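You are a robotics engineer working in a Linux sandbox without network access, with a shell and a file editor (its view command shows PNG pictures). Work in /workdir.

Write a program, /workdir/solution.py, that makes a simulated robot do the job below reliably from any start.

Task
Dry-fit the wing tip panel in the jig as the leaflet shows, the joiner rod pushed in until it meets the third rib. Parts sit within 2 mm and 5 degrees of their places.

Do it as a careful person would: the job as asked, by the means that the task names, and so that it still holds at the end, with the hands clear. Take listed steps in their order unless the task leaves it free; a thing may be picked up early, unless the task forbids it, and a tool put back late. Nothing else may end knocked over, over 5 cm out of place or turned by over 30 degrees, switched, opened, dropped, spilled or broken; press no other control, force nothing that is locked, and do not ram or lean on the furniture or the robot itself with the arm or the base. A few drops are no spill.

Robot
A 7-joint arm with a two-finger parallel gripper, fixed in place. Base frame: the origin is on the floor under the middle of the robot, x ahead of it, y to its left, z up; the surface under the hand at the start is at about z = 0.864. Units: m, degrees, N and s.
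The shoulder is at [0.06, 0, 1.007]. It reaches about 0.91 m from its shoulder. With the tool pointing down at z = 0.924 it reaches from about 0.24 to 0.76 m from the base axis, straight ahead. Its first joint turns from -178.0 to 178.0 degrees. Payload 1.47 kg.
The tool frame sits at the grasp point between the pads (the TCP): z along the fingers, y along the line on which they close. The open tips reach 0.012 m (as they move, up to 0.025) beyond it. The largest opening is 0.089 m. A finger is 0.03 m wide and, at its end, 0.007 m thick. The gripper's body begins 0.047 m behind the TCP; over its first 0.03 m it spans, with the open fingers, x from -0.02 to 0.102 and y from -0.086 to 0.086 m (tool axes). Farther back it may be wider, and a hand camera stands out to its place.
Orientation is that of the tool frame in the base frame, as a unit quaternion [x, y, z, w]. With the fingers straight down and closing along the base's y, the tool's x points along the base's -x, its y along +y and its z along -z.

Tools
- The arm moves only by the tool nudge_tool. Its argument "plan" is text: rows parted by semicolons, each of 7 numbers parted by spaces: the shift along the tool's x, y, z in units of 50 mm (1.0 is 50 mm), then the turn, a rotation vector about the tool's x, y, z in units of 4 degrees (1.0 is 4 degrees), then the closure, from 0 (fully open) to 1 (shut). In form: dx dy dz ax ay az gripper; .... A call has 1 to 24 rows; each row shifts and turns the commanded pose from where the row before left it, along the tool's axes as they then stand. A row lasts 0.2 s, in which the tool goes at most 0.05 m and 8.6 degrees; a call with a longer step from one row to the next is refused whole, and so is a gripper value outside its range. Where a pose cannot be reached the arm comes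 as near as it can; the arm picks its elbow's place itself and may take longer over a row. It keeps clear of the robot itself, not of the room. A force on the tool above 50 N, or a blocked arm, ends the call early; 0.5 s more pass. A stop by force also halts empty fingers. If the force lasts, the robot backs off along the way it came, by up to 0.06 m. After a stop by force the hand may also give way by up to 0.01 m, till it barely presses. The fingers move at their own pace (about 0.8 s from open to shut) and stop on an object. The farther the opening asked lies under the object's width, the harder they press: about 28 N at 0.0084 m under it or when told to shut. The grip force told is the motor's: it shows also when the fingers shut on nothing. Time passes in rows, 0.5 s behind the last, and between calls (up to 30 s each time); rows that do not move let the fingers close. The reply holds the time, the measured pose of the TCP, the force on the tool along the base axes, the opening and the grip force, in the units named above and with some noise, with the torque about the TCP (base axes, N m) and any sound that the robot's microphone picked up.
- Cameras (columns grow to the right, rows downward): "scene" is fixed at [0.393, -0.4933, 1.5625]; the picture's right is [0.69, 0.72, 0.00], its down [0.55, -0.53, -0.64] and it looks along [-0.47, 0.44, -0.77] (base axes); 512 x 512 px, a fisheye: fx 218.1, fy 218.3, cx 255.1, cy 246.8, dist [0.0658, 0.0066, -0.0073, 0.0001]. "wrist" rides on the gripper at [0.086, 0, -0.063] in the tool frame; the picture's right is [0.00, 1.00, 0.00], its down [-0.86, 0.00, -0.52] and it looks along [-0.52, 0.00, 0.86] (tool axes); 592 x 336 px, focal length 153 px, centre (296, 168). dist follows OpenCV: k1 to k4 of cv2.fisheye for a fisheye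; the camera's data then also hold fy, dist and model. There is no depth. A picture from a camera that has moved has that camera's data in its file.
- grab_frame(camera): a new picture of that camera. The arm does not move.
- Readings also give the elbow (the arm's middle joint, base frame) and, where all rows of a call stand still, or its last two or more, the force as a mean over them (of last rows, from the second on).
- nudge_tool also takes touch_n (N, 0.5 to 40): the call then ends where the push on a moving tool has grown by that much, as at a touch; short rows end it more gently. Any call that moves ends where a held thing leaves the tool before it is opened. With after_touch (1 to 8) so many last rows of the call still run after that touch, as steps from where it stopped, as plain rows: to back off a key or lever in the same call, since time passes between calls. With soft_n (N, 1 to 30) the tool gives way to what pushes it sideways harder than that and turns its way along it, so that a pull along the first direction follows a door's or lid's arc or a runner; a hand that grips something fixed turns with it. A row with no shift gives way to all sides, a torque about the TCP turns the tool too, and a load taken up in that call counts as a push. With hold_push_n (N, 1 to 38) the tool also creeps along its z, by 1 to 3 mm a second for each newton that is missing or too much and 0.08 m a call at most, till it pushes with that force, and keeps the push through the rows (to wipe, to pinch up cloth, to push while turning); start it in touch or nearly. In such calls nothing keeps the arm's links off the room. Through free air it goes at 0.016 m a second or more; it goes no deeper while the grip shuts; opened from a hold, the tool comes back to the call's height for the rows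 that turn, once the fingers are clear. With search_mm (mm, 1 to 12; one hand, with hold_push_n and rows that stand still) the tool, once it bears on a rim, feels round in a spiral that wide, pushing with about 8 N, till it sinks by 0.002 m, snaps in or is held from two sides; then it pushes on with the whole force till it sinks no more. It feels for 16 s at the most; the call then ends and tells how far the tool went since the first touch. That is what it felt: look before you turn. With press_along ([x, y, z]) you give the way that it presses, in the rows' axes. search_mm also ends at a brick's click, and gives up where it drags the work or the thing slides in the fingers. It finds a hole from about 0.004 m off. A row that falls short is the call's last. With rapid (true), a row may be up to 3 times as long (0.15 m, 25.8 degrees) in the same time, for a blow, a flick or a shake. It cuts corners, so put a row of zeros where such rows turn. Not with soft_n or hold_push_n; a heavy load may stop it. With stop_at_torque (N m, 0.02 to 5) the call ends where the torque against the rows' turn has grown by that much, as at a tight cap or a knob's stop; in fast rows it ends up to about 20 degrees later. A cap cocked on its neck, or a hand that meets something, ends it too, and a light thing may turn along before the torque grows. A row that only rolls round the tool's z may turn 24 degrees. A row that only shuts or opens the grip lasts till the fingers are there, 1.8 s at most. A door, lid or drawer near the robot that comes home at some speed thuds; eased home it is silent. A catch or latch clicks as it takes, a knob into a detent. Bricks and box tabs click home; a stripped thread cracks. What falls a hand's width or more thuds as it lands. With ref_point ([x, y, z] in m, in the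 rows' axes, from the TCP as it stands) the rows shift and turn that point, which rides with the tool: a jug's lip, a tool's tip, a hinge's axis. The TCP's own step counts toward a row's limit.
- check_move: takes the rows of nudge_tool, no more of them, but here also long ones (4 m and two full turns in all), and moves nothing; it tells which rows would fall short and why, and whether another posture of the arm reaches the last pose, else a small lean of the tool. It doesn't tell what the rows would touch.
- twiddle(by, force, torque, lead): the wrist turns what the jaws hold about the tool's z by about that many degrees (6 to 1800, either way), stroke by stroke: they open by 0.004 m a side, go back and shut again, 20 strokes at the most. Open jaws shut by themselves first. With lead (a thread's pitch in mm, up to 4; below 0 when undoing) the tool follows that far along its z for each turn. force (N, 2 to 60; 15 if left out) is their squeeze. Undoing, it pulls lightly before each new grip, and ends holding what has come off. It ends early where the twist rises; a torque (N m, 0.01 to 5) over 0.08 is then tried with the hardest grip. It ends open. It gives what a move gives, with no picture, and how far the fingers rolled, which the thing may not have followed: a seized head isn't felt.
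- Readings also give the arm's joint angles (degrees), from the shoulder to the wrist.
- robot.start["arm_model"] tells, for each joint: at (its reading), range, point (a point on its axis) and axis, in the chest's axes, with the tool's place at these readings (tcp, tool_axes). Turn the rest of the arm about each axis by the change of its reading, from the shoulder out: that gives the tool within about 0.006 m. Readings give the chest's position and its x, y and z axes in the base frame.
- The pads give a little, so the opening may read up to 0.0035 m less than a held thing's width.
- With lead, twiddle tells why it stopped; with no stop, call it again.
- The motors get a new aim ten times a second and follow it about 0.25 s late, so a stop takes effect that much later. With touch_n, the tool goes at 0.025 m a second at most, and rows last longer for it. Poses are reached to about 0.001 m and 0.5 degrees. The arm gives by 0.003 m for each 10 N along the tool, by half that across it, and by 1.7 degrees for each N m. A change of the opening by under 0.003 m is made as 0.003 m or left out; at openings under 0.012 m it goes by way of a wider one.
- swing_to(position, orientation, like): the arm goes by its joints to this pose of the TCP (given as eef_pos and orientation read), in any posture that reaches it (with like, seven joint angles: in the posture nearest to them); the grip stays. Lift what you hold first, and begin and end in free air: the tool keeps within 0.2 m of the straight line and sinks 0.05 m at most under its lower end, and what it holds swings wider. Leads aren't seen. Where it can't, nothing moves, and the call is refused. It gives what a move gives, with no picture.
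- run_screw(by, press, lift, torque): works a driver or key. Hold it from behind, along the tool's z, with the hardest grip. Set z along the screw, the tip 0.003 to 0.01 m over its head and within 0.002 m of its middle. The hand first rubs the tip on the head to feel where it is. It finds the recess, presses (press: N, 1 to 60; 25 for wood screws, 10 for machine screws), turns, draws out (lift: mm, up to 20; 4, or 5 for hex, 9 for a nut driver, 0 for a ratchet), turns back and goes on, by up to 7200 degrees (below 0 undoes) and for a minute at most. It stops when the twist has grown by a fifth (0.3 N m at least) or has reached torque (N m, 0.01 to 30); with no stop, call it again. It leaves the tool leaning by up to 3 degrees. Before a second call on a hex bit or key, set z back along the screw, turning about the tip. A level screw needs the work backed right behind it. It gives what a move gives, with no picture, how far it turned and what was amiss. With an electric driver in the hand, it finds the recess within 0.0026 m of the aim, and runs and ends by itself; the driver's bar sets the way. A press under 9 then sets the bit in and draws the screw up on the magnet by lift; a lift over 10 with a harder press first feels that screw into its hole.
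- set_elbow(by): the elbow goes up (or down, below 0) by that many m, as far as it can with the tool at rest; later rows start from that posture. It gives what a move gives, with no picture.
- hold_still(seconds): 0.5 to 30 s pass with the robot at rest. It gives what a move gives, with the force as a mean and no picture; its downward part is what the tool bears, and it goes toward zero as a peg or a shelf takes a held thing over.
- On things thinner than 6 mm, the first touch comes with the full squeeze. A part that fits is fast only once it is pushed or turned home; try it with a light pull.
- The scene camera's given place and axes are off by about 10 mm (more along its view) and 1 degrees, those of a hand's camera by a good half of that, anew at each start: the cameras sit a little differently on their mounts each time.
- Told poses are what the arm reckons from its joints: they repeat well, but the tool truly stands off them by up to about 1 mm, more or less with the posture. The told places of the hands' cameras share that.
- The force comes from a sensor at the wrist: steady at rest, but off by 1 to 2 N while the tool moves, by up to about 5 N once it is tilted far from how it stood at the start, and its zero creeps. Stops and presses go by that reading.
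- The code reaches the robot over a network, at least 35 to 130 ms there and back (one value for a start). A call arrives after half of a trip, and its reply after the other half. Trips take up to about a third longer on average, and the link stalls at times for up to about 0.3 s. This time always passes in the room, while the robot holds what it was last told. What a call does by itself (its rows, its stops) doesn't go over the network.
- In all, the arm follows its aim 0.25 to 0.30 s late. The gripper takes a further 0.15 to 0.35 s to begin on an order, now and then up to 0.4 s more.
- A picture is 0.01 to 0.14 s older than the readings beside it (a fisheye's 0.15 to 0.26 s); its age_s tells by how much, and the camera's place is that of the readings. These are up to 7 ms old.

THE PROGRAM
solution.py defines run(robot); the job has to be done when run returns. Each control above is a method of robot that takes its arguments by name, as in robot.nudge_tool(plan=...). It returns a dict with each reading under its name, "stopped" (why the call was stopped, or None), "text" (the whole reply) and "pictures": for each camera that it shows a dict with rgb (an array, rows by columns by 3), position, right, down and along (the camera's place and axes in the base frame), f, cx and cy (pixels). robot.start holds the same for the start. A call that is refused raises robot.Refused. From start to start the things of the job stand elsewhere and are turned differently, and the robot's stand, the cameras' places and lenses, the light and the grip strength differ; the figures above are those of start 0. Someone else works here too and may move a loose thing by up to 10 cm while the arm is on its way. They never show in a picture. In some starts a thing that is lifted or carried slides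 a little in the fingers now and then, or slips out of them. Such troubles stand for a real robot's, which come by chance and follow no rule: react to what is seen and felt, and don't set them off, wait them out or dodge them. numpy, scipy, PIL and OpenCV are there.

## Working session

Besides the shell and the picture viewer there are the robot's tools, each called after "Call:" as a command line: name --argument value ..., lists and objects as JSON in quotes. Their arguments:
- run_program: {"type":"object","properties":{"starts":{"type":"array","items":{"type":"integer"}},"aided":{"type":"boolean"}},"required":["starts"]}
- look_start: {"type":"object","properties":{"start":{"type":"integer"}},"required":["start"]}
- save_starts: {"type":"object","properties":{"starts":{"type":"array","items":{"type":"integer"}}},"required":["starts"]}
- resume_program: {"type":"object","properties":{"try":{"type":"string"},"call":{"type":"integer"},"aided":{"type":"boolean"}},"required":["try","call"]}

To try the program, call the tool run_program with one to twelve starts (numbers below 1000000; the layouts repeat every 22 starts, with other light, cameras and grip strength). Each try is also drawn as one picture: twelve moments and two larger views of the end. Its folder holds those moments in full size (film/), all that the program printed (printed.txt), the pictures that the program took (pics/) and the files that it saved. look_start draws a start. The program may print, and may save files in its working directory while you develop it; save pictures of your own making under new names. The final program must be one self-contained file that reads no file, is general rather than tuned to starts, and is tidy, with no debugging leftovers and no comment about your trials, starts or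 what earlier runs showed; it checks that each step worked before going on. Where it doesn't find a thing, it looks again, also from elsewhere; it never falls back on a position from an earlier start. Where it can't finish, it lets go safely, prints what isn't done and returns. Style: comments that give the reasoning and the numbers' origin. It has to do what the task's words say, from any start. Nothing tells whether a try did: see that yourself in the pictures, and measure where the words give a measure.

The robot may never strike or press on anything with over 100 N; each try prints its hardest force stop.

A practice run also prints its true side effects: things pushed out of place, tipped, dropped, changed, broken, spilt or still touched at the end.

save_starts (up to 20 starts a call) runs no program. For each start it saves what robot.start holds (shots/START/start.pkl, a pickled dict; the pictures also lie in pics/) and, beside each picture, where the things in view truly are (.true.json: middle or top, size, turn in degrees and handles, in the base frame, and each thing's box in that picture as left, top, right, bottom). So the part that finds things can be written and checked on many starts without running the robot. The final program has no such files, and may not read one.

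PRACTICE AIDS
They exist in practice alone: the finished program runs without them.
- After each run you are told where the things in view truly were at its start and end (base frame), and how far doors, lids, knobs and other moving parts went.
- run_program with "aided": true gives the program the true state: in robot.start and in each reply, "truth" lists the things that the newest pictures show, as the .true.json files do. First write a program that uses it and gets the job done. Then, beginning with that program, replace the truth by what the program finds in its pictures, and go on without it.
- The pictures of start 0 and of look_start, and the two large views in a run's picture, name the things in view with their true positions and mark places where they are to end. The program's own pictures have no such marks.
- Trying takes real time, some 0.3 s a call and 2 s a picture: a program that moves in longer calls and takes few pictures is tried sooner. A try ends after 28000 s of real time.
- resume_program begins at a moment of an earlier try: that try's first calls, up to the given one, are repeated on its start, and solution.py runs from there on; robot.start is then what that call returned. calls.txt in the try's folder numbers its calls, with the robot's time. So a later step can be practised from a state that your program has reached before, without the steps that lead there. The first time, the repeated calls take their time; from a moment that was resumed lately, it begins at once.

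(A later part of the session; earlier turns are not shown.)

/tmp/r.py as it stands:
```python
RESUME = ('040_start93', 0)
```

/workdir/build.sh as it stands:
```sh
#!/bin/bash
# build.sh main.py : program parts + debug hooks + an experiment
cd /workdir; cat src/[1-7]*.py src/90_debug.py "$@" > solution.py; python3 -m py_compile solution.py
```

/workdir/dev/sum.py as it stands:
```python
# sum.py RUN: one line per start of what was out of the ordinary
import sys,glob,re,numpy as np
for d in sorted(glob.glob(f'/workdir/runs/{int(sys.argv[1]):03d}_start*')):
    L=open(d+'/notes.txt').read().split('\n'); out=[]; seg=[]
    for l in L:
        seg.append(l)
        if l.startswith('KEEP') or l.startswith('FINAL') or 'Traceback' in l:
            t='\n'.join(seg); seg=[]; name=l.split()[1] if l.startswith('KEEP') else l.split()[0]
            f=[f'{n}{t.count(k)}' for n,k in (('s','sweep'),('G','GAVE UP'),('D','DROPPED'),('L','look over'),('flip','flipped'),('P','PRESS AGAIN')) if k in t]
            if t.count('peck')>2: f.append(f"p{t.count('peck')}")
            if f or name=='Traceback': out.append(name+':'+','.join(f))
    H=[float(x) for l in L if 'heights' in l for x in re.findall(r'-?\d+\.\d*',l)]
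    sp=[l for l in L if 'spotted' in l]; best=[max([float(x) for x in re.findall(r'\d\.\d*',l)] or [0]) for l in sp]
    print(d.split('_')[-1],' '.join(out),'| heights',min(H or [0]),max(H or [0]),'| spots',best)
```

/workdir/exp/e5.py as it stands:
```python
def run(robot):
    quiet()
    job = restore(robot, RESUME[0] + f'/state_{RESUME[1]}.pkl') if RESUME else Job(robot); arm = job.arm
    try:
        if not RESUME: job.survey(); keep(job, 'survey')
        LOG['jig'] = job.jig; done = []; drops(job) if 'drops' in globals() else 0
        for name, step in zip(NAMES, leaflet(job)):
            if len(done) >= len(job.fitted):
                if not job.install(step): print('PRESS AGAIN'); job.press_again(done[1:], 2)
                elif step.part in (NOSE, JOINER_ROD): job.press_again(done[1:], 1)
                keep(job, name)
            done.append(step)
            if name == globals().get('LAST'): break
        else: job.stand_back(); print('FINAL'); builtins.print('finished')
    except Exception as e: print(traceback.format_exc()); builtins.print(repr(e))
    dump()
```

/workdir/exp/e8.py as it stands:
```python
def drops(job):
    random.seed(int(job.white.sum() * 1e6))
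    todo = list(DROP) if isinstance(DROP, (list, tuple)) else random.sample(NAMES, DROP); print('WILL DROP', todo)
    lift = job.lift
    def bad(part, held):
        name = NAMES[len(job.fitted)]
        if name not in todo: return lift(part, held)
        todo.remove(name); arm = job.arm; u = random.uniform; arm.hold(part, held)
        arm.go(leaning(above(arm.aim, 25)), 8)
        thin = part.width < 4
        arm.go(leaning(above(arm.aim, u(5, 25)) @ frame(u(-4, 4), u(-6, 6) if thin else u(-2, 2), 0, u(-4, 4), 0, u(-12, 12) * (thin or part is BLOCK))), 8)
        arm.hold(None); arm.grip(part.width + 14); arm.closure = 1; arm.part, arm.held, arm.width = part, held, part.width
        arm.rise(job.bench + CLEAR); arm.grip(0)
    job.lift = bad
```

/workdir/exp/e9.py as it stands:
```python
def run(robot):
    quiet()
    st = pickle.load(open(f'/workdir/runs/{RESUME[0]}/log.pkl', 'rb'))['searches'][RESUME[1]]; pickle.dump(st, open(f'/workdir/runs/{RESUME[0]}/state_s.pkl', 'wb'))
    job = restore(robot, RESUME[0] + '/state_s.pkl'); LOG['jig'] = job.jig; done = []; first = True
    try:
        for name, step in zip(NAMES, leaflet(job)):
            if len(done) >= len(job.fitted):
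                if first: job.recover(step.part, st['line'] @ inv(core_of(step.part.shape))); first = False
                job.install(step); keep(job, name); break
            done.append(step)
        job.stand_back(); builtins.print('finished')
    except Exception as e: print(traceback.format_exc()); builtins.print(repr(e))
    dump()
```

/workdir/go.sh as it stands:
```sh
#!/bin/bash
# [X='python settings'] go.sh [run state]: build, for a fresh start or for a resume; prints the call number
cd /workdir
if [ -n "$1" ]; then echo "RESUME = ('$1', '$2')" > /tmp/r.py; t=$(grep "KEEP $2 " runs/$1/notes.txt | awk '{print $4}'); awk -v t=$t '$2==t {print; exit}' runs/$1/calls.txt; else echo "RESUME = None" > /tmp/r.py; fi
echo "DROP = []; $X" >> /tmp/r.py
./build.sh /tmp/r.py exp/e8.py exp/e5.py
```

```bash
cd /workdir; grep -v "elbow" runs/044_start93/notes.txt | cut -c1-120 | head -20; X='DROP=3' ./go.sh
```

```text
  look over [ -36.37 -178.34   58.25    8.99    0.      0.  ] t 72.8 search 0
   stand [ 0.23 -0.16 -0.31 -0.08 -0.05  0.05] 0.72
   part [-3.19  0.48  0.32  0.37  0.99 -0.14] 0.33
   seek [ -36.96 -175.69   11.      8.96    0.06    0.12] 0.52
   grab [-54.37   0.    -4.93 180.     0.     0.  ] 15.04 0
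   grip 2.9 [ 0.4 -0.1  0.2] [ 0.04 -0.21 -2.97 -0.17  0.04 -0.25]
    down True 6.4 [-0.79 -0.4   6.4   0.04 -0.05 -0.05] [ 0.22  0.05 -0.2 ]
      sweep [0.  1.5 0.  0.  0.  0. ] [] [ 0.55 -0.2  -0.5 ]
    down True 0.6 [-0.13 -0.26  0.6   0.04 -0.05 -0.05] [-0.11 -0.34  0.6 ]
  look over [ -33.18 -181.82    3.5     6.45    0.      0.  ] t 135.4 search 1
   stand [-0.36 -0.75  0.34  0.25 -0.21  0.18] 0.71
   part [ 0.22  0.3  -0.01 -0.14  0.16 -0.03] 0.89
main spar stand [-0.17  0.21  0.59 -0.1   0.21  0.37] 0.59
   part [-0.06  0.12 -0.28 -0.04 -0.17  0.58] 0.98
   grip 2.9 [ 0.4 -0.2  0.1] [-0.28 -0.32 -0.02 -0.05  0.22 -0.08]
DROPPED the main spar slipped out of the fingers
  look over [ -34.32 -182.48   28.21    6.51    0.      0.  ] t 161.5 search 2
   stand [ 0.19  0.28  0.    0.01 -0.2  -0.16] 0.72
   part [-1.78 -0.37 -0.1  -0.13  0.09  0.33] 0.9
main spar stand [ 0.21 -0.07  0.5  -0.11  0.01  0.49] 0.63
```

Call:
run_program --starts '[94,95,96,97,98,99,100,101,102,103]' --aided true

```text
start 94: the program ran to its end; ended at 1336 s after 893 calls; force stops 0; side effects: none; picture: runs/045_start94/film.png
truly, at the start (base frame, m): slotted main spar middle [0.153, 0.453, 0.884], turned -38.0 degrees; notched trailing edge middle [0.174, 0.48, 0.886], turned -38.0 degrees; bored root rib middle [0.409, 0.267, 0.886], turned -48.0 degrees; bored root rib middle [0.353, 0.33, 0.886], turned -48.0 degrees; outer rib middle [0.334, 0.351, 0.886], turned -48.0 degrees; outer rib middle [0.371, 0.309, 0.886], turned -48.0 degrees; outer rib middle [0.39, 0.288, 0.886], turned -48.0 degrees; outer rib middle [0.427, 0.246, 0.886], turned -48.0 degrees; slotted tip block middle [0.032, 0.757, 0.877], turned 6.0 degrees; leading edge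 dowel middle [0.124, 0.416, 0.883], turned -38.0 degrees; square top spar middle [0.139, 0.434, 0.883], turned -38.0 degrees; carbon joiner rod middle [-0.068, 0.633, 0.884], turned -38.0 degrees; rib holder middle [0.379, 0.297, 0.872], turned -48.0 degrees
truly, at the end (base frame, m): slotted main spar middle [0.244, 0.569, 0.889], turned -45.0 degrees; notched trailing edge middle [0.32, 0.645, 0.884], turned -45.0 degrees; bored root rib middle [0.208, 0.64, 0.893], turned -45.0 degrees; bored root rib middle [0.173, 0.675, 0.893], turned -45.0 degrees; outer rib middle [0.244, 0.604, 0.893], turned -45.0 degrees; outer rib middle [0.279, 0.569, 0.893], turned -45.0 degrees; outer rib middle [0.314, 0.534, 0.893], turned -45.0 degrees; outer rib middle [0.35, 0.498, 0.893], turned -45.0 degrees; slotted tip block middle [0.356, 0.487, 0.893], turned -45.0 degrees; leading edge dowel middle [0.208, 0.549, 0.893], turned -45.0 degrees; square top spar middle [0.235, 0.577, 0.904], turned -45.0 degrees; carbon joiner rod middle [0.196, 0.65, 0.892], turned 136.0 degrees; stick rest middle [0.152, 0.453, 0.873], turned -38.0 degrees; wing panel leaflet middle [0.476, 0.717, 1.179], turned -45.0 degrees; waxed paper carton middle [0.544, 0.573, 0.889], turned -51.0 degrees; rib holder middle [0.379, 0.297, 0.872], turned -48.0 degrees
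finished

start 95: the program ran to its end; ended at 2520 s after 923 calls; force stops 0; side effects: wj leading on the floor; picture: runs/045_start95/film.png
truly, at the start (base frame, m): slotted main spar middle [0.127, 0.395, 0.884], turned -44.0 degrees; notched trailing edge middle [0.151, 0.419, 0.886], turned -44.0 degrees; bored root rib middle [0.379, 0.196, 0.886], turned -54.0 degrees; bored root rib middle [0.33, 0.264, 0.886], turned -54.0 degrees; outer rib middle [0.314, 0.287, 0.886], turned -54.0 degrees; outer rib middle [0.347, 0.241, 0.886], turned -54.0 degrees; outer rib middle [0.363, 0.219, 0.886], turned -54.0 degrees; outer rib middle [0.396, 0.173, 0.886], turned -54.0 degrees; slotted tip block middle [0.05, 0.731, 0.877], turned 116.0 degrees; leading edge dowel middle [0.094, 0.361, 0.883], turned -44.0 degrees; square top spar middle [0.11, 0.378, 0.883], turned -44.0 degrees; carbon joiner rod middle [-0.061, 0.588, 0.884], turned -23.0 degrees; stick rest middle [0.126, 0.394, 0.873], turned -44.0 degrees; joiner rest middle [-0.061, 0.589, 0.873], turned -23.0 degrees; wing panel leaflet middle [0.476, 0.646, 1.179], turned -45.0 degrees; rib holder middle [0.353, 0.229, 0.872], turned -54.0 degrees
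truly, at the end (base frame, m): slotted main spar middle [0.244, 0.498, 0.889], turned -45.0 degrees; notched trailing edge middle [0.32, 0.574, 0.884], turned -45.0 degrees; bored root rib middle [0.209, 0.569, 0.893], turned -45.0 degrees; bored root rib middle [0.173, 0.604, 0.893], turned -45.0 degrees; outer rib middle [0.244, 0.534, 0.893], turned -45.0 degrees; outer rib middle [0.279, 0.498, 0.893], turned -45.0 degrees; outer rib middle [0.315, 0.463, 0.893], turned -45.0 degrees; outer rib middle [0.35, 0.428, 0.893], turned -45.0 degrees; slotted tip block middle [0.355, 0.417, 0.893], turned -45.0 degrees; leading edge dowel middle [-0.16, 0.308, 0.003], turned 151.0 degrees; square top spar middle [0.11, 0.378, 0.883], turned -44.0 degrees; stick rest middle [0.125, 0.393, 0.873], turned -44.0 degrees; upper right workbench drawer middle [0.212, 0.47, 0.72], slid to 0.0 (shut 0.0, open 0.3); rib holder middle [0.353, 0.229, 0.872], turned -54.0 degrees; lower right workbench drawer middle [0.212, 0.47, 0.626], slid to 0.0 (shut 0.0, open 0.3)
truly, parts that move: upper right workbench drawer slides from 0 (shut) to 300 (open) mm: 0 at the start, 0 to 0 on the way, 0 at the end; lower right workbench drawer slides from 0 (shut) to 300 (open) mm: 0 at the start, 0 to 0 on the way, 0 at the end; upper left workbench drawer slides from 0 (shut) to 300 (open) mm: 0 at the start, 0 to 0 on the way, 0 at the end
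Trouble('the leading edge dowel is nowhere to be seen')

start 96: the program ran to its end; ended at 1548 s after 930 calls; force stops 0; side effects: none; picture: runs/045_start96/film.png
truly, at the start (base frame, m): slotted main spar middle [0.132, 0.476, 0.884], turned -50.0 degrees; notched trailing edge middle [0.158, 0.498, 0.886], turned -50.0 degrees; bored root rib middle [0.398, 0.259, 0.886], turned -56.0 degrees; bored root rib middle [0.351, 0.329, 0.886], turned -56.0 degrees; outer rib middle [0.335, 0.352, 0.886], turned -56.0 degrees; outer rib middle [0.366, 0.306, 0.886], turned -56.0 degrees; outer rib middle [0.382, 0.283, 0.886], turned -56.0 degrees; outer rib middle [0.413, 0.236, 0.886], turned -56.0 degrees; slotted tip block middle [0.059, 0.777, 0.877], turned 130.0 degrees; leading edge dowel middle [0.096, 0.446, 0.883], turned -50.0 degrees; square top spar middle [0.114, 0.461, 0.883], turned -50.0 degrees; carbon joiner rod middle [-0.058, 0.635, 0.884], turned -32.0 degrees; rib holder middle [0.372, 0.293, 0.872], turned -56.0 degrees; stick rest middle [0.131, 0.475, 0.873], turned -50.0 degrees; wing panel leaflet middle [0.476, 0.717, 1.179], turned -45.0 degrees; waxed paper carton middle [0.544, 0.573, 0.889], turned -51.0 degrees
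truly, at the end (base frame, m): slotted main spar middle [0.244, 0.569, 0.889], turned -45.0 degrees; notched trailing edge middle [0.32, 0.644, 0.884], turned -45.0 degrees; bored root rib middle [0.209, 0.639, 0.893], turned -45.0 degrees; bored root rib middle [0.173, 0.674, 0.893], turned -45.0 degrees; outer rib middle [0.244, 0.604, 0.893], turned -45.0 degrees; outer rib middle [0.279, 0.569, 0.893], turned -45.0 degrees; outer rib middle [0.315, 0.533, 0.893], turned -45.0 degrees; outer rib middle [0.35, 0.498, 0.893], turned -45.0 degrees; slotted tip block middle [0.356, 0.487, 0.893], turned -45.0 degrees; leading edge dowel middle [0.207, 0.549, 0.893], turned -45.0 degrees; square top spar middle [0.235, 0.576, 0.904], turned -45.0 degrees; carbon joiner rod middle [0.196, 0.65, 0.892], turned 135.0 degrees; stick rest middle [0.132, 0.476, 0.873], turned -50.0 degrees; wing panel leaflet middle [0.476, 0.717, 1.179], turned -45.0 degrees; waxed paper carton middle [0.544, 0.573, 0.889], turned -51.0 degrees; rib holder middle [0.372, 0.293, 0.872], turned -56.0 degrees
finished

start 97: the program ran to its end; ended at 1144 s after 777 calls; force stops 0; side effects: none; picture: runs/045_start97/film.png
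truly, at the start (base frame, m): slotted main spar middle [0.289, 0.392, 0.884], turned -52.0 degrees; notched trailing edge middle [0.315, 0.413, 0.886], turned -52.0 degrees; bored root rib middle [0.582, 0.19, 0.886], turned -27.0 degrees; bored root rib middle [0.507, 0.228, 0.886], turned -27.0 degrees; outer rib middle [0.482, 0.241, 0.886], turned -27.0 degrees; outer rib middle [0.532, 0.216, 0.886], turned -27.0 degrees; outer rib middle [0.557, 0.203, 0.886], turned -27.0 degrees; outer rib middle [0.607, 0.177, 0.886], turned -27.0 degrees; slotted tip block middle [0.066, 0.771, 0.877], turned -100.0 degrees; leading edge dowel middle [0.252, 0.363, 0.883], turned -52.0 degrees; square top spar middle [0.27, 0.377, 0.883], turned -52.0 degrees; carbon joiner rod middle [0.152, 0.631, 0.884], turned -59.0 degrees; stick rest middle [0.287, 0.391, 0.873], turned -52.0 degrees; joiner rest middle [0.153, 0.632, 0.873], turned -59.0 degrees
truly, at the end (base frame, m): slotted main spar middle [0.386, 0.498, 0.889], turned -45.0 degrees; notched trailing edge middle [0.462, 0.574, 0.884], turned -45.0 degrees; bored root rib middle [0.351, 0.569, 0.893], turned -45.0 degrees; bored root rib middle [0.315, 0.605, 0.893], turned -45.0 degrees; outer rib middle [0.386, 0.534, 0.893], turned -45.0 degrees; outer rib middle [0.421, 0.499, 0.893], turned -45.0 degrees; outer rib middle [0.457, 0.463, 0.893], turned -45.0 degrees; outer rib middle [0.492, 0.428, 0.893], turned -45.0 degrees; leading edge dowel middle [0.351, 0.48, 0.893], turned -45.0 degrees; square top spar middle [0.379, 0.507, 0.904], turned -45.0 degrees; carbon joiner rod middle [0.15, 0.636, 0.884], turned -59.0 degrees; joiner rest middle [0.153, 0.632, 0.873], turned -59.0 degrees; stick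 rest middle [0.287, 0.39, 0.873], turned -52.0 degrees; balsa sheet middle [0.209, 0.945, 0.872], turned -43.0 degrees; balsa sheet middle [0.207, 0.964, 0.869], turned -45.0 degrees; balsa sheet middle [0.205, 0.983, 0.866], turned -46.0 degrees
Trouble('the fingers did not get hold of the joiner rod')

start 98: the program ran to its end; ended at 1591 s after 1011 calls; force stops 0; side effects: none; picture: runs/045_start98/film.png
truly, at the start (base frame, m): slotted main spar middle [0.19, 0.489, 0.884], turned -54.0 degrees; notched trailing edge middle [0.217, 0.508, 0.886], turned -54.0 degrees; bored root rib middle [0.541, 0.274, 0.886], turned -80.0 degrees; bored root rib middle [0.527, 0.356, 0.886], turned -80.0 degrees; outer rib middle [0.522, 0.384, 0.886], turned -80.0 degrees; outer rib middle [0.532, 0.329, 0.886], turned -80.0 degrees; outer rib middle [0.536, 0.301, 0.886], turned -80.0 degrees; outer rib middle [0.546, 0.246, 0.886], turned -80.0 degrees; slotted tip block middle [0.12, 0.768, 0.877], turned -101.0 degrees; leading edge dowel middle [0.151, 0.461, 0.883], turned -54.0 degrees; square top spar middle [0.17, 0.475, 0.883], turned -54.0 degrees; carbon joiner rod middle [-0.004, 0.654, 0.884], turned -58.0 degrees; stick rest middle [0.188, 0.487, 0.873], turned -54.0 degrees; joiner rest middle [-0.003, 0.654, 0.873], turned -58.0 degrees
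truly, at the end (base frame, m): slotted main spar middle [0.315, 0.569, 0.889], turned -45.0 degrees; notched trailing edge middle [0.39, 0.645, 0.884], turned -45.0 degrees; bored root rib middle [0.279, 0.639, 0.893], turned -45.0 degrees; bored root rib middle [0.244, 0.675, 0.893], turned -45.0 degrees; outer rib middle [0.315, 0.604, 0.893], turned -45.0 degrees; outer rib middle [0.35, 0.569, 0.893], turned -45.0 degrees; outer rib middle [0.385, 0.534, 0.893], turned -45.0 degrees; outer rib middle [0.421, 0.499, 0.893], turned -45.0 degrees; slotted tip block middle [0.427, 0.487, 0.893], turned -45.0 degrees; leading edge dowel middle [0.279, 0.549, 0.893], turned -45.0 degrees; square top spar middle [0.307, 0.576, 0.904], turned -45.0 degrees; carbon joiner rod middle [0.267, 0.65, 0.892], turned 135.0 degrees; stick rest middle [0.188, 0.487, 0.873], turned -54.0 degrees; wing panel leaflet middle [0.553, 0.714, 1.179], turned -44.0 degrees; waxed paper carton middle [0.615, 0.573, 0.889], turned -51.0 degrees; rib holder middle [0.533, 0.313, 0.872], turned -79.0 degrees
truly, parts that move: upper right workbench drawer slides from 0 (shut) to 300 (open) mm: 0 at the start, 0 to 0 on the way, 0 at the end
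finished

start 99: the program ran to its end; ended at 1867 s after 992 calls; force stops 0; side effects: none; picture: runs/045_start99/film.png
truly, at the start (base frame, m): slotted main spar middle [0.26, 0.336, 0.884], turned -46.0 degrees; notched trailing edge middle [0.284, 0.359, 0.886], turned -46.0 degrees; bored root rib middle [0.563, 0.184, 0.886], turned -68.0 degrees; bored root rib middle [0.532, 0.262, 0.886], turned -68.0 degrees; outer rib middle [0.522, 0.288, 0.886], turned -68.0 degrees; outer rib middle [0.542, 0.236, 0.886], turned -68.0 degrees; outer rib middle [0.553, 0.21, 0.886], turned -68.0 degrees; outer rib middle [0.574, 0.158, 0.886], turned -68.0 degrees; slotted tip block middle [-0.013, 0.719, 0.877], turned -47.0 degrees; leading edge dowel middle [0.226, 0.303, 0.883], turned -46.0 degrees; square top spar middle [0.243, 0.319, 0.883], turned -46.0 degrees; carbon joiner rod middle [0.084, 0.576, 0.884], turned -79.0 degrees; stick rest middle [0.258, 0.334, 0.873], turned -46.0 degrees; rib holder middle [0.545, 0.222, 0.872], turned -68.0 degrees; wing panel leaflet middle [0.582, 0.611, 1.179], turned -45.0 degrees
truly, at the end (base frame, m): slotted main spar middle [0.35, 0.463, 0.889], turned -45.0 degrees; notched trailing edge middle [0.426, 0.538, 0.884], turned -45.0 degrees; bored root rib middle [0.315, 0.533, 0.893], turned -45.0 degrees; bored root rib middle [0.28, 0.568, 0.893], turned -45.0 degrees; outer rib middle [0.35, 0.498, 0.893], turned -45.0 degrees; outer rib middle [0.386, 0.463, 0.893], turned -45.0 degrees; outer rib middle [0.421, 0.428, 0.893], turned -45.0 degrees; outer rib middle [0.456, 0.392, 0.893], turned -45.0 degrees; slotted tip block middle [0.462, 0.382, 0.893], turned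 -45.0 degrees; leading edge dowel middle [0.314, 0.443, 0.893], turned -45.0 degrees; square top spar middle [0.343, 0.47, 0.904], turned -45.0 degrees; carbon joiner rod middle [0.302, 0.544, 0.892], turned 135.0 degrees; stick rest middle [0.263, 0.334, 0.873], turned -51.0 degrees; waxed paper carton middle [0.651, 0.467, 0.889], turned -51.0 degrees; joiner rest middle [0.085, 0.576, 0.873], turned -79.0 degrees; rib holder middle [0.546, 0.221, 0.872], turned -68.0 degrees
finished

start 100: the program ran to its end; ended at 1319 s after 883 calls; force stops 0; side effects: none; picture: runs/045_start100/film.png
truly, at the start (base frame, m): slotted main spar middle [0.295, 0.378, 0.884], turned -49.0 degrees; notched trailing edge middle [0.321, 0.4, 0.886], turned -49.0 degrees; bored root rib middle [0.561, 0.177, 0.886], turned -64.0 degrees; bored root rib middle [0.524, 0.253, 0.886], turned -64.0 degrees; outer rib middle [0.512, 0.278, 0.886], turned -64.0 degrees; outer rib middle [0.537, 0.228, 0.886], turned -64.0 degrees; outer rib middle [0.549, 0.202, 0.886], turned -64.0 degrees; outer rib middle [0.573, 0.152, 0.886], turned -64.0 degrees; slotted tip block middle [0.202, 0.717, 0.877], turned 163.0 degrees; leading edge dowel middle [0.259, 0.347, 0.883], turned -49.0 degrees; square top spar middle [0.277, 0.362, 0.883], turned -49.0 degrees; carbon joiner rod middle [0.096, 0.588, 0.884], turned -12.0 degrees; stick rest middle [0.294, 0.377, 0.873], turned -49.0 degrees; rib holder middle [0.541, 0.214, 0.872], turned -64.0 degrees; wing panel leaflet middle [0.619, 0.638, 1.179], turned -45.0 degrees
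truly, at the end (base frame, m): slotted main spar middle [0.386, 0.498, 0.889], turned -45.0 degrees; notched trailing edge middle [0.461, 0.574, 0.884], turned -45.0 degrees; bored root rib middle [0.351, 0.569, 0.893], turned -45.0 degrees; bored root rib middle [0.315, 0.604, 0.893], turned -45.0 degrees; outer rib middle [0.386, 0.533, 0.893], turned -45.0 degrees; outer rib middle [0.421, 0.498, 0.893], turned -45.0 degrees; outer rib middle [0.456, 0.463, 0.893], turned -45.0 degrees; outer rib middle [0.491, 0.427, 0.893], turned -45.0 degrees; slotted tip block middle [0.497, 0.416, 0.893], turned -45.0 degrees; leading edge dowel middle [0.349, 0.478, 0.893], turned -45.0 degrees; square top spar middle [0.377, 0.506, 0.904], turned -45.0 degrees; carbon joiner rod middle [0.338, 0.58, 0.892], turned 135.0 degrees; stick rest middle [0.294, 0.377, 0.873], turned -49.0 degrees; wing panel leaflet middle [0.619, 0.638, 1.179], turned -45.0 degrees; waxed paper carton middle [0.686, 0.502, 0.889], turned -51.0 degrees; joiner rest middle [0.096, 0.588, 0.873], turned -12.0 degrees
truly, parts that move: upper right workbench drawer slides from 0 (shut) to 300 (open) mm: 0 at the start, 0 to 0 on the way, 0 at the end
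finished

start 101: the program ran to its end; ended at 2351 s after 1153 calls; force stops 0; side effects: none; picture: runs/045_start101/film.png
truly, at the start (base frame, m): slotted main spar middle [0.214, 0.398, 0.884], turned -39.0 degrees; notched trailing edge middle [0.236, 0.425, 0.886], turned -39.0 degrees; bored root rib middle [0.603, 0.257, 0.886], turned -57.0 degrees; bored root rib middle [0.557, 0.327, 0.886], turned -57.0 degrees; outer rib middle [0.542, 0.351, 0.886], turned -57.0 degrees; outer rib middle [0.572, 0.304, 0.886], turned -57.0 degrees; outer rib middle [0.588, 0.281, 0.886], turned -57.0 degrees; outer rib middle [0.618, 0.234, 0.886], turned -57.0 degrees; slotted tip block middle [0.096, 0.764, 0.877], turned 35.0 degrees; leading edge dowel middle [0.184, 0.362, 0.883], turned -39.0 degrees; square top spar middle [0.199, 0.38, 0.883], turned -39.0 degrees; carbon joiner rod middle [0.019, 0.622, 0.884], turned -54.0 degrees; rib holder middle [0.578, 0.291, 0.872], turned -57.0 degrees; stick rest middle [0.213, 0.397, 0.873], turned -39.0 degrees; wing panel leaflet middle [0.557, 0.638, 1.179], turned -47.0 degrees
truly, at the end (base frame, m): slotted main spar middle [0.315, 0.499, 0.889], turned 135.0 degrees; notched trailing edge middle [0.391, 0.574, 0.884], turned -45.0 degrees; bored root rib middle [0.28, 0.569, 0.893], turned -45.0 degrees; bored root rib middle [0.244, 0.605, 0.893], turned -45.0 degrees; outer rib middle [0.315, 0.534, 0.893], turned -45.0 degrees; outer rib middle [0.35, 0.498, 0.893], turned -45.0 degrees; outer rib middle [0.386, 0.462, 0.897], turned -46.0 degrees; outer rib middle [0.421, 0.428, 0.893], turned -45.0 degrees; slotted tip block middle [0.427, 0.417, 0.893], turned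 -45.0 degrees; leading edge dowel middle [0.274, 0.484, 0.896], turned -45.0 degrees; square top spar middle [0.202, 0.379, 0.883], turned -41.0 degrees; carbon joiner rod middle [0.019, 0.622, 0.884], turned -54.0 degrees; stick rest middle [0.216, 0.396, 0.873], turned -41.0 degrees; rib holder middle [0.577, 0.294, 0.872], turned -56.0 degrees; waxed paper carton middle [0.615, 0.502, 0.889], turned -51.0 degrees; wing panel leaflet middle [0.557, 0.638, 1.179], turned -47.0 degrees
Trouble('the leading edge dowel does not go into its place')

start 102: the program ran to its end; ended at 1342 s after 846 calls; force stops 0; side effects: none; picture: runs/045_start102/film.png
truly, at the start (base frame, m): slotted main spar middle [0.273, 0.423, 0.884], turned -45.0 degrees; notched trailing edge middle [0.297, 0.447, 0.886], turned -45.0 degrees; bored root rib middle [0.632, 0.251, 0.886], turned -16.0 degrees; bored root rib middle [0.552, 0.275, 0.886], turned -16.0 degrees; outer rib middle [0.525, 0.283, 0.886], turned -16.0 degrees; outer rib middle [0.579, 0.267, 0.886], turned -16.0 degrees; outer rib middle [0.606, 0.259, 0.886], turned -16.0 degrees; outer rib middle [0.659, 0.244, 0.886], turned -16.0 degrees; slotted tip block middle [0.156, 0.689, 0.877], turned -103.0 degrees; leading edge dowel middle [0.24, 0.389, 0.883], turned -45.0 degrees; square top spar middle [0.256, 0.406, 0.883], turned -45.0 degrees; carbon joiner rod middle [0.082, 0.632, 0.884], turned -60.0 degrees; stick rest middle [0.272, 0.421, 0.873], turned -45.0 degrees; wing panel leaflet middle [0.614, 0.648, 1.179], turned -46.0 degrees; rib holder middle [0.591, 0.261, 0.872], turned -16.0 degrees
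truly, at the end (base frame, m): slotted main spar middle [0.386, 0.498, 0.889], turned -45.0 degrees; notched trailing edge middle [0.461, 0.574, 0.884], turned -45.0 degrees; bored root rib middle [0.35, 0.568, 0.893], turned -45.0 degrees; bored root rib middle [0.315, 0.604, 0.893], turned -45.0 degrees; outer rib middle [0.386, 0.533, 0.893], turned -45.0 degrees; outer rib middle [0.421, 0.498, 0.893], turned -45.0 degrees; outer rib middle [0.456, 0.463, 0.893], turned -45.0 degrees; outer rib middle [0.491, 0.427, 0.893], turned -45.0 degrees; slotted tip block middle [0.497, 0.417, 0.893], turned -45.0 degrees; leading edge dowel middle [0.349, 0.478, 0.893], turned -45.0 degrees; square top spar middle [0.378, 0.505, 0.904], turned -45.0 degrees; carbon joiner rod middle [0.338, 0.58, 0.892], turned 135.0 degrees; stick rest middle [0.274, 0.422, 0.873], turned -46.0 degrees; wing panel leaflet middle [0.614, 0.648, 1.179], turned -46.0 degrees; waxed paper carton middle [0.686, 0.502, 0.889], turned -51.0 degrees; rib holder middle [0.591, 0.261, 0.872], turned -16.0 degrees
finished

start 103: the program ran to its end; ended at 1136 s after 728 calls; force stops 0; side effects: none; picture: runs/045_start103/film.png
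truly, at the start (base frame, m): slotted main spar middle [0.237, 0.378, 0.884], turned -44.0 degrees; notched trailing edge middle [0.261, 0.402, 0.886], turned -44.0 degrees; bored root rib middle [0.515, 0.133, 0.886], turned -61.0 degrees; bored root rib middle [0.474, 0.207, 0.886], turned -61.0 degrees; outer rib middle [0.461, 0.231, 0.886], turned -61.0 degrees; outer rib middle [0.488, 0.182, 0.886], turned -61.0 degrees; outer rib middle [0.502, 0.158, 0.886], turned -61.0 degrees; outer rib middle [0.529, 0.109, 0.886], turned -61.0 degrees; slotted tip block middle [0.174, 0.71, 0.877], turned -123.0 degrees; leading edge dowel middle [0.204, 0.344, 0.883], turned -44.0 degrees; square top spar middle [0.221, 0.361, 0.883], turned -44.0 degrees; carbon joiner rod middle [0.038, 0.619, 0.884], turned -20.0 degrees; stick rest middle [0.236, 0.376, 0.873], turned -44.0 degrees
truly, at the end (base frame, m): slotted main spar middle [0.35, 0.463, 0.889], turned -45.0 degrees; notched trailing edge middle [0.426, 0.539, 0.884], turned -45.0 degrees; bored root rib middle [0.314, 0.534, 0.893], turned -45.0 degrees; bored root rib middle [0.279, 0.569, 0.893], turned -45.0 degrees; outer rib middle [0.35, 0.498, 0.893], turned -45.0 degrees; outer rib middle [0.385, 0.463, 0.893], turned -45.0 degrees; outer rib middle [0.419, 0.428, 0.897], turned -43.0 degrees; outer rib middle [0.456, 0.392, 0.893], turned -45.0 degrees; slotted tip block middle [0.461, 0.382, 0.893], turned -45.0 degrees; leading edge dowel middle [0.314, 0.443, 0.893], turned -45.0 degrees; square top spar middle [0.221, 0.36, 0.883], turned -44.0 degrees; carbon joiner rod middle [0.038, 0.619, 0.884], turned -20.0 degrees; waxed paper carton middle [0.65, 0.467, 0.889], turned -51.0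 degrees; wing panel leaflet middle [0.578, 0.616, 1.179], turned -45.0 degrees; stick rest middle [0.236, 0.376, 0.873], turned -45.0 degrees; rib holder middle [0.492, 0.17, 0.872], turned -61.0 degrees
truly, parts that move: upper right workbench drawer slides from 0 (shut) to 300 (open) mm: 0 at the start, 0 to 0 on the way, 0 at the end
Trouble('the rib 4 of the holder has come out of its place')
```

```bash
cd /workdir; python3 dev/sum.py 045 | cut -d'|' -f1,2; grep -h "WILL DROP" runs/045_start*/notes.txt | tr '\n' ' '
```

```text
start100 edge:D1,L2,P1 rib1:s1 rib2:s1 rib3:D1,L2,P1 rib4:s1 rib6:s1 nose:s1 cap:s1,D1,L2,P1 | heights -1.6 0.1 
start101 spar:s1,D2,L5,P1 rib1:s1,D1,L8,P1 rib3:s1 rib6:s2 Traceback:s23,D1,L14 | heights -3.2 6.3 
start102 spar:D1,L1,P1 edge:s1 rib1:s3 rib3:D1,L2,P1 rib5:s2 nose:s2,D1,L6,P1 cap:s1 | heights -1.4 -0.2 
start103 spar:s1 edge:D1,L2,P1 rib1:s2 rib2:s2,D1,L3,P1 rib4:D1,L2,P1 rib6:s1 Traceback:s3 | heights -1.5 -0.3 
start94 spar:s1 edge:D1,L1,P1 rib3:s1 rib6:s1,D1,L2,P1 block:D1,L4,P1 nose:s1 cap:s1 | heights -1.7 0.1 
start95 spar:s1 rib2:s1 rib3:s4 rib4:D1,L3,P1 rib5:s1 rib6:s3 Traceback:D1,L46 Traceback: | heights -1.3 -0.0 
start96 spar:D1,L2,P1 rib1:s1,D1,L3,P1 rib2:s1 rib3:s1 rib6:s1 cap:s2,D1,L2,P1 | heights -1.3 -0.1 
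start97 edge:s1,D1,L2,P1 rib2:s1 rib3:s1 rib4:s1,D1,L2,P1 rib6:s2 cap:s2 Traceback:D1,L3 | heights -1.5 0.2 
start98 rib1:s6 rib4:D1,L2,P1 rib5:s1,D1,L2,P1 rib6:s2,D1,L2,P1 cap:s1 rod:p3 | heights -1.4 -0.0 
start99 rib2:s2,D1,L2,P1 rib4:s1,D1,L2,P1 nose:D1,L16,P1 cap:s1 | heights -1.5 -0.1 
WILL DROP ['cap', 'edge', 'rib3'] WILL DROP ['rib1', 'nose', 'spar'] WILL DROP ['spar', 'rib3', 'nose'] WILL DROP ['edge', 'rib2', 'rib4'] WILL DROP ['edge', 'rib6', 'block'] WILL DROP ['rod', 'nose', 'rib4'] WILL DROP ['spar', 'rib1', 'cap'] WILL DROP ['rib4', 'rod', 'edge'] WILL DROP ['rib5', 'rib4', 'rib6'] WILL DROP ['rib2', 'nose', 'rib4'] 
```

```bash
cd /workdir; ls; ls src exp dev; wc -l src/*; cat go.sh gos.sh
```

```text
__pycache__
build.sh
dev
exp
go.sh
gos.sh
mont.py
old
pics
rect.py
runs
shots
solution.py
src
start0
v
dev:
b_a.pkl
b_b.pkl
ba0.py
bench.pkl
bench.py
bshow.py
cal3.pkl
cases.txt
ed.py
explib.py
geo.py
grep.sh
j1.pkl
j1.py
j2.py
j3.pkl
j3.py
last.py
lib.py
mkbench.py
moved.py
notes.sh
one.py
p1.py
p2.pkl
p2.py
p3.py
p4.pkl
p4.py
rib.py
rod.py
searches.py
seektest.py
short.sh
slips.py
story.py
sum.py
t1.py
t2.py
t3.py
t4.py
track.py

exp:
e1.py
e2.py
e3.py
e4.py
e5.py
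e6.py
e7.py
e8.py
e9.py
h.py
p1.py

src:
10_geometry.py
20_kit.py
30_vision.py
40_arm.py
50_job.py
55_recover.py
60_fit.py
70_run.py
90_debug.py
  158 src/10_geometry.py
   91 src/20_kit.py
  319 src/30_vision.py
  195 src/40_arm.py
  245 src/50_job.py
  329 src/55_recover.py
  275 src/60_fit.py
   50 src/70_run.py
   55 src/90_debug.py
 1717 total
#!/bin/bash
# [X='python settings'] go.sh [run state]: build, for a fresh start or for a resume; prints the call number
cd /workdir
if [ -n "$1" ]; then echo "RESUME = ('$1', '$2')" > /tmp/r.py; t=$(grep "KEEP $2 " runs/$1/notes.txt | awk '{print $4}'); awk -v t=$t '$2==t {print; exit}' runs/$1/calls.txt; else echo "RESUME = None" > /tmp/r.py; fi
echo "DROP = []; $X" >> /tmp/r.py
./build.sh /tmp/r.py exp/e8.py exp/e5.py
#!/bin/bash
# gos.sh run search: build for a resume at a recorded search; prints the call number
cd /workdir; echo "RESUME = ('$1', $2)" > /tmp/r.py; t=$(grep "search $2\$" runs/$1/notes.txt | sed 's/.* t \([0-9.]*\) .*/\1/'); awk -v t=$t '$2==t {print; exit}' runs/$1/calls.txt
./build.sh /tmp/r.py exp/e9.py
```

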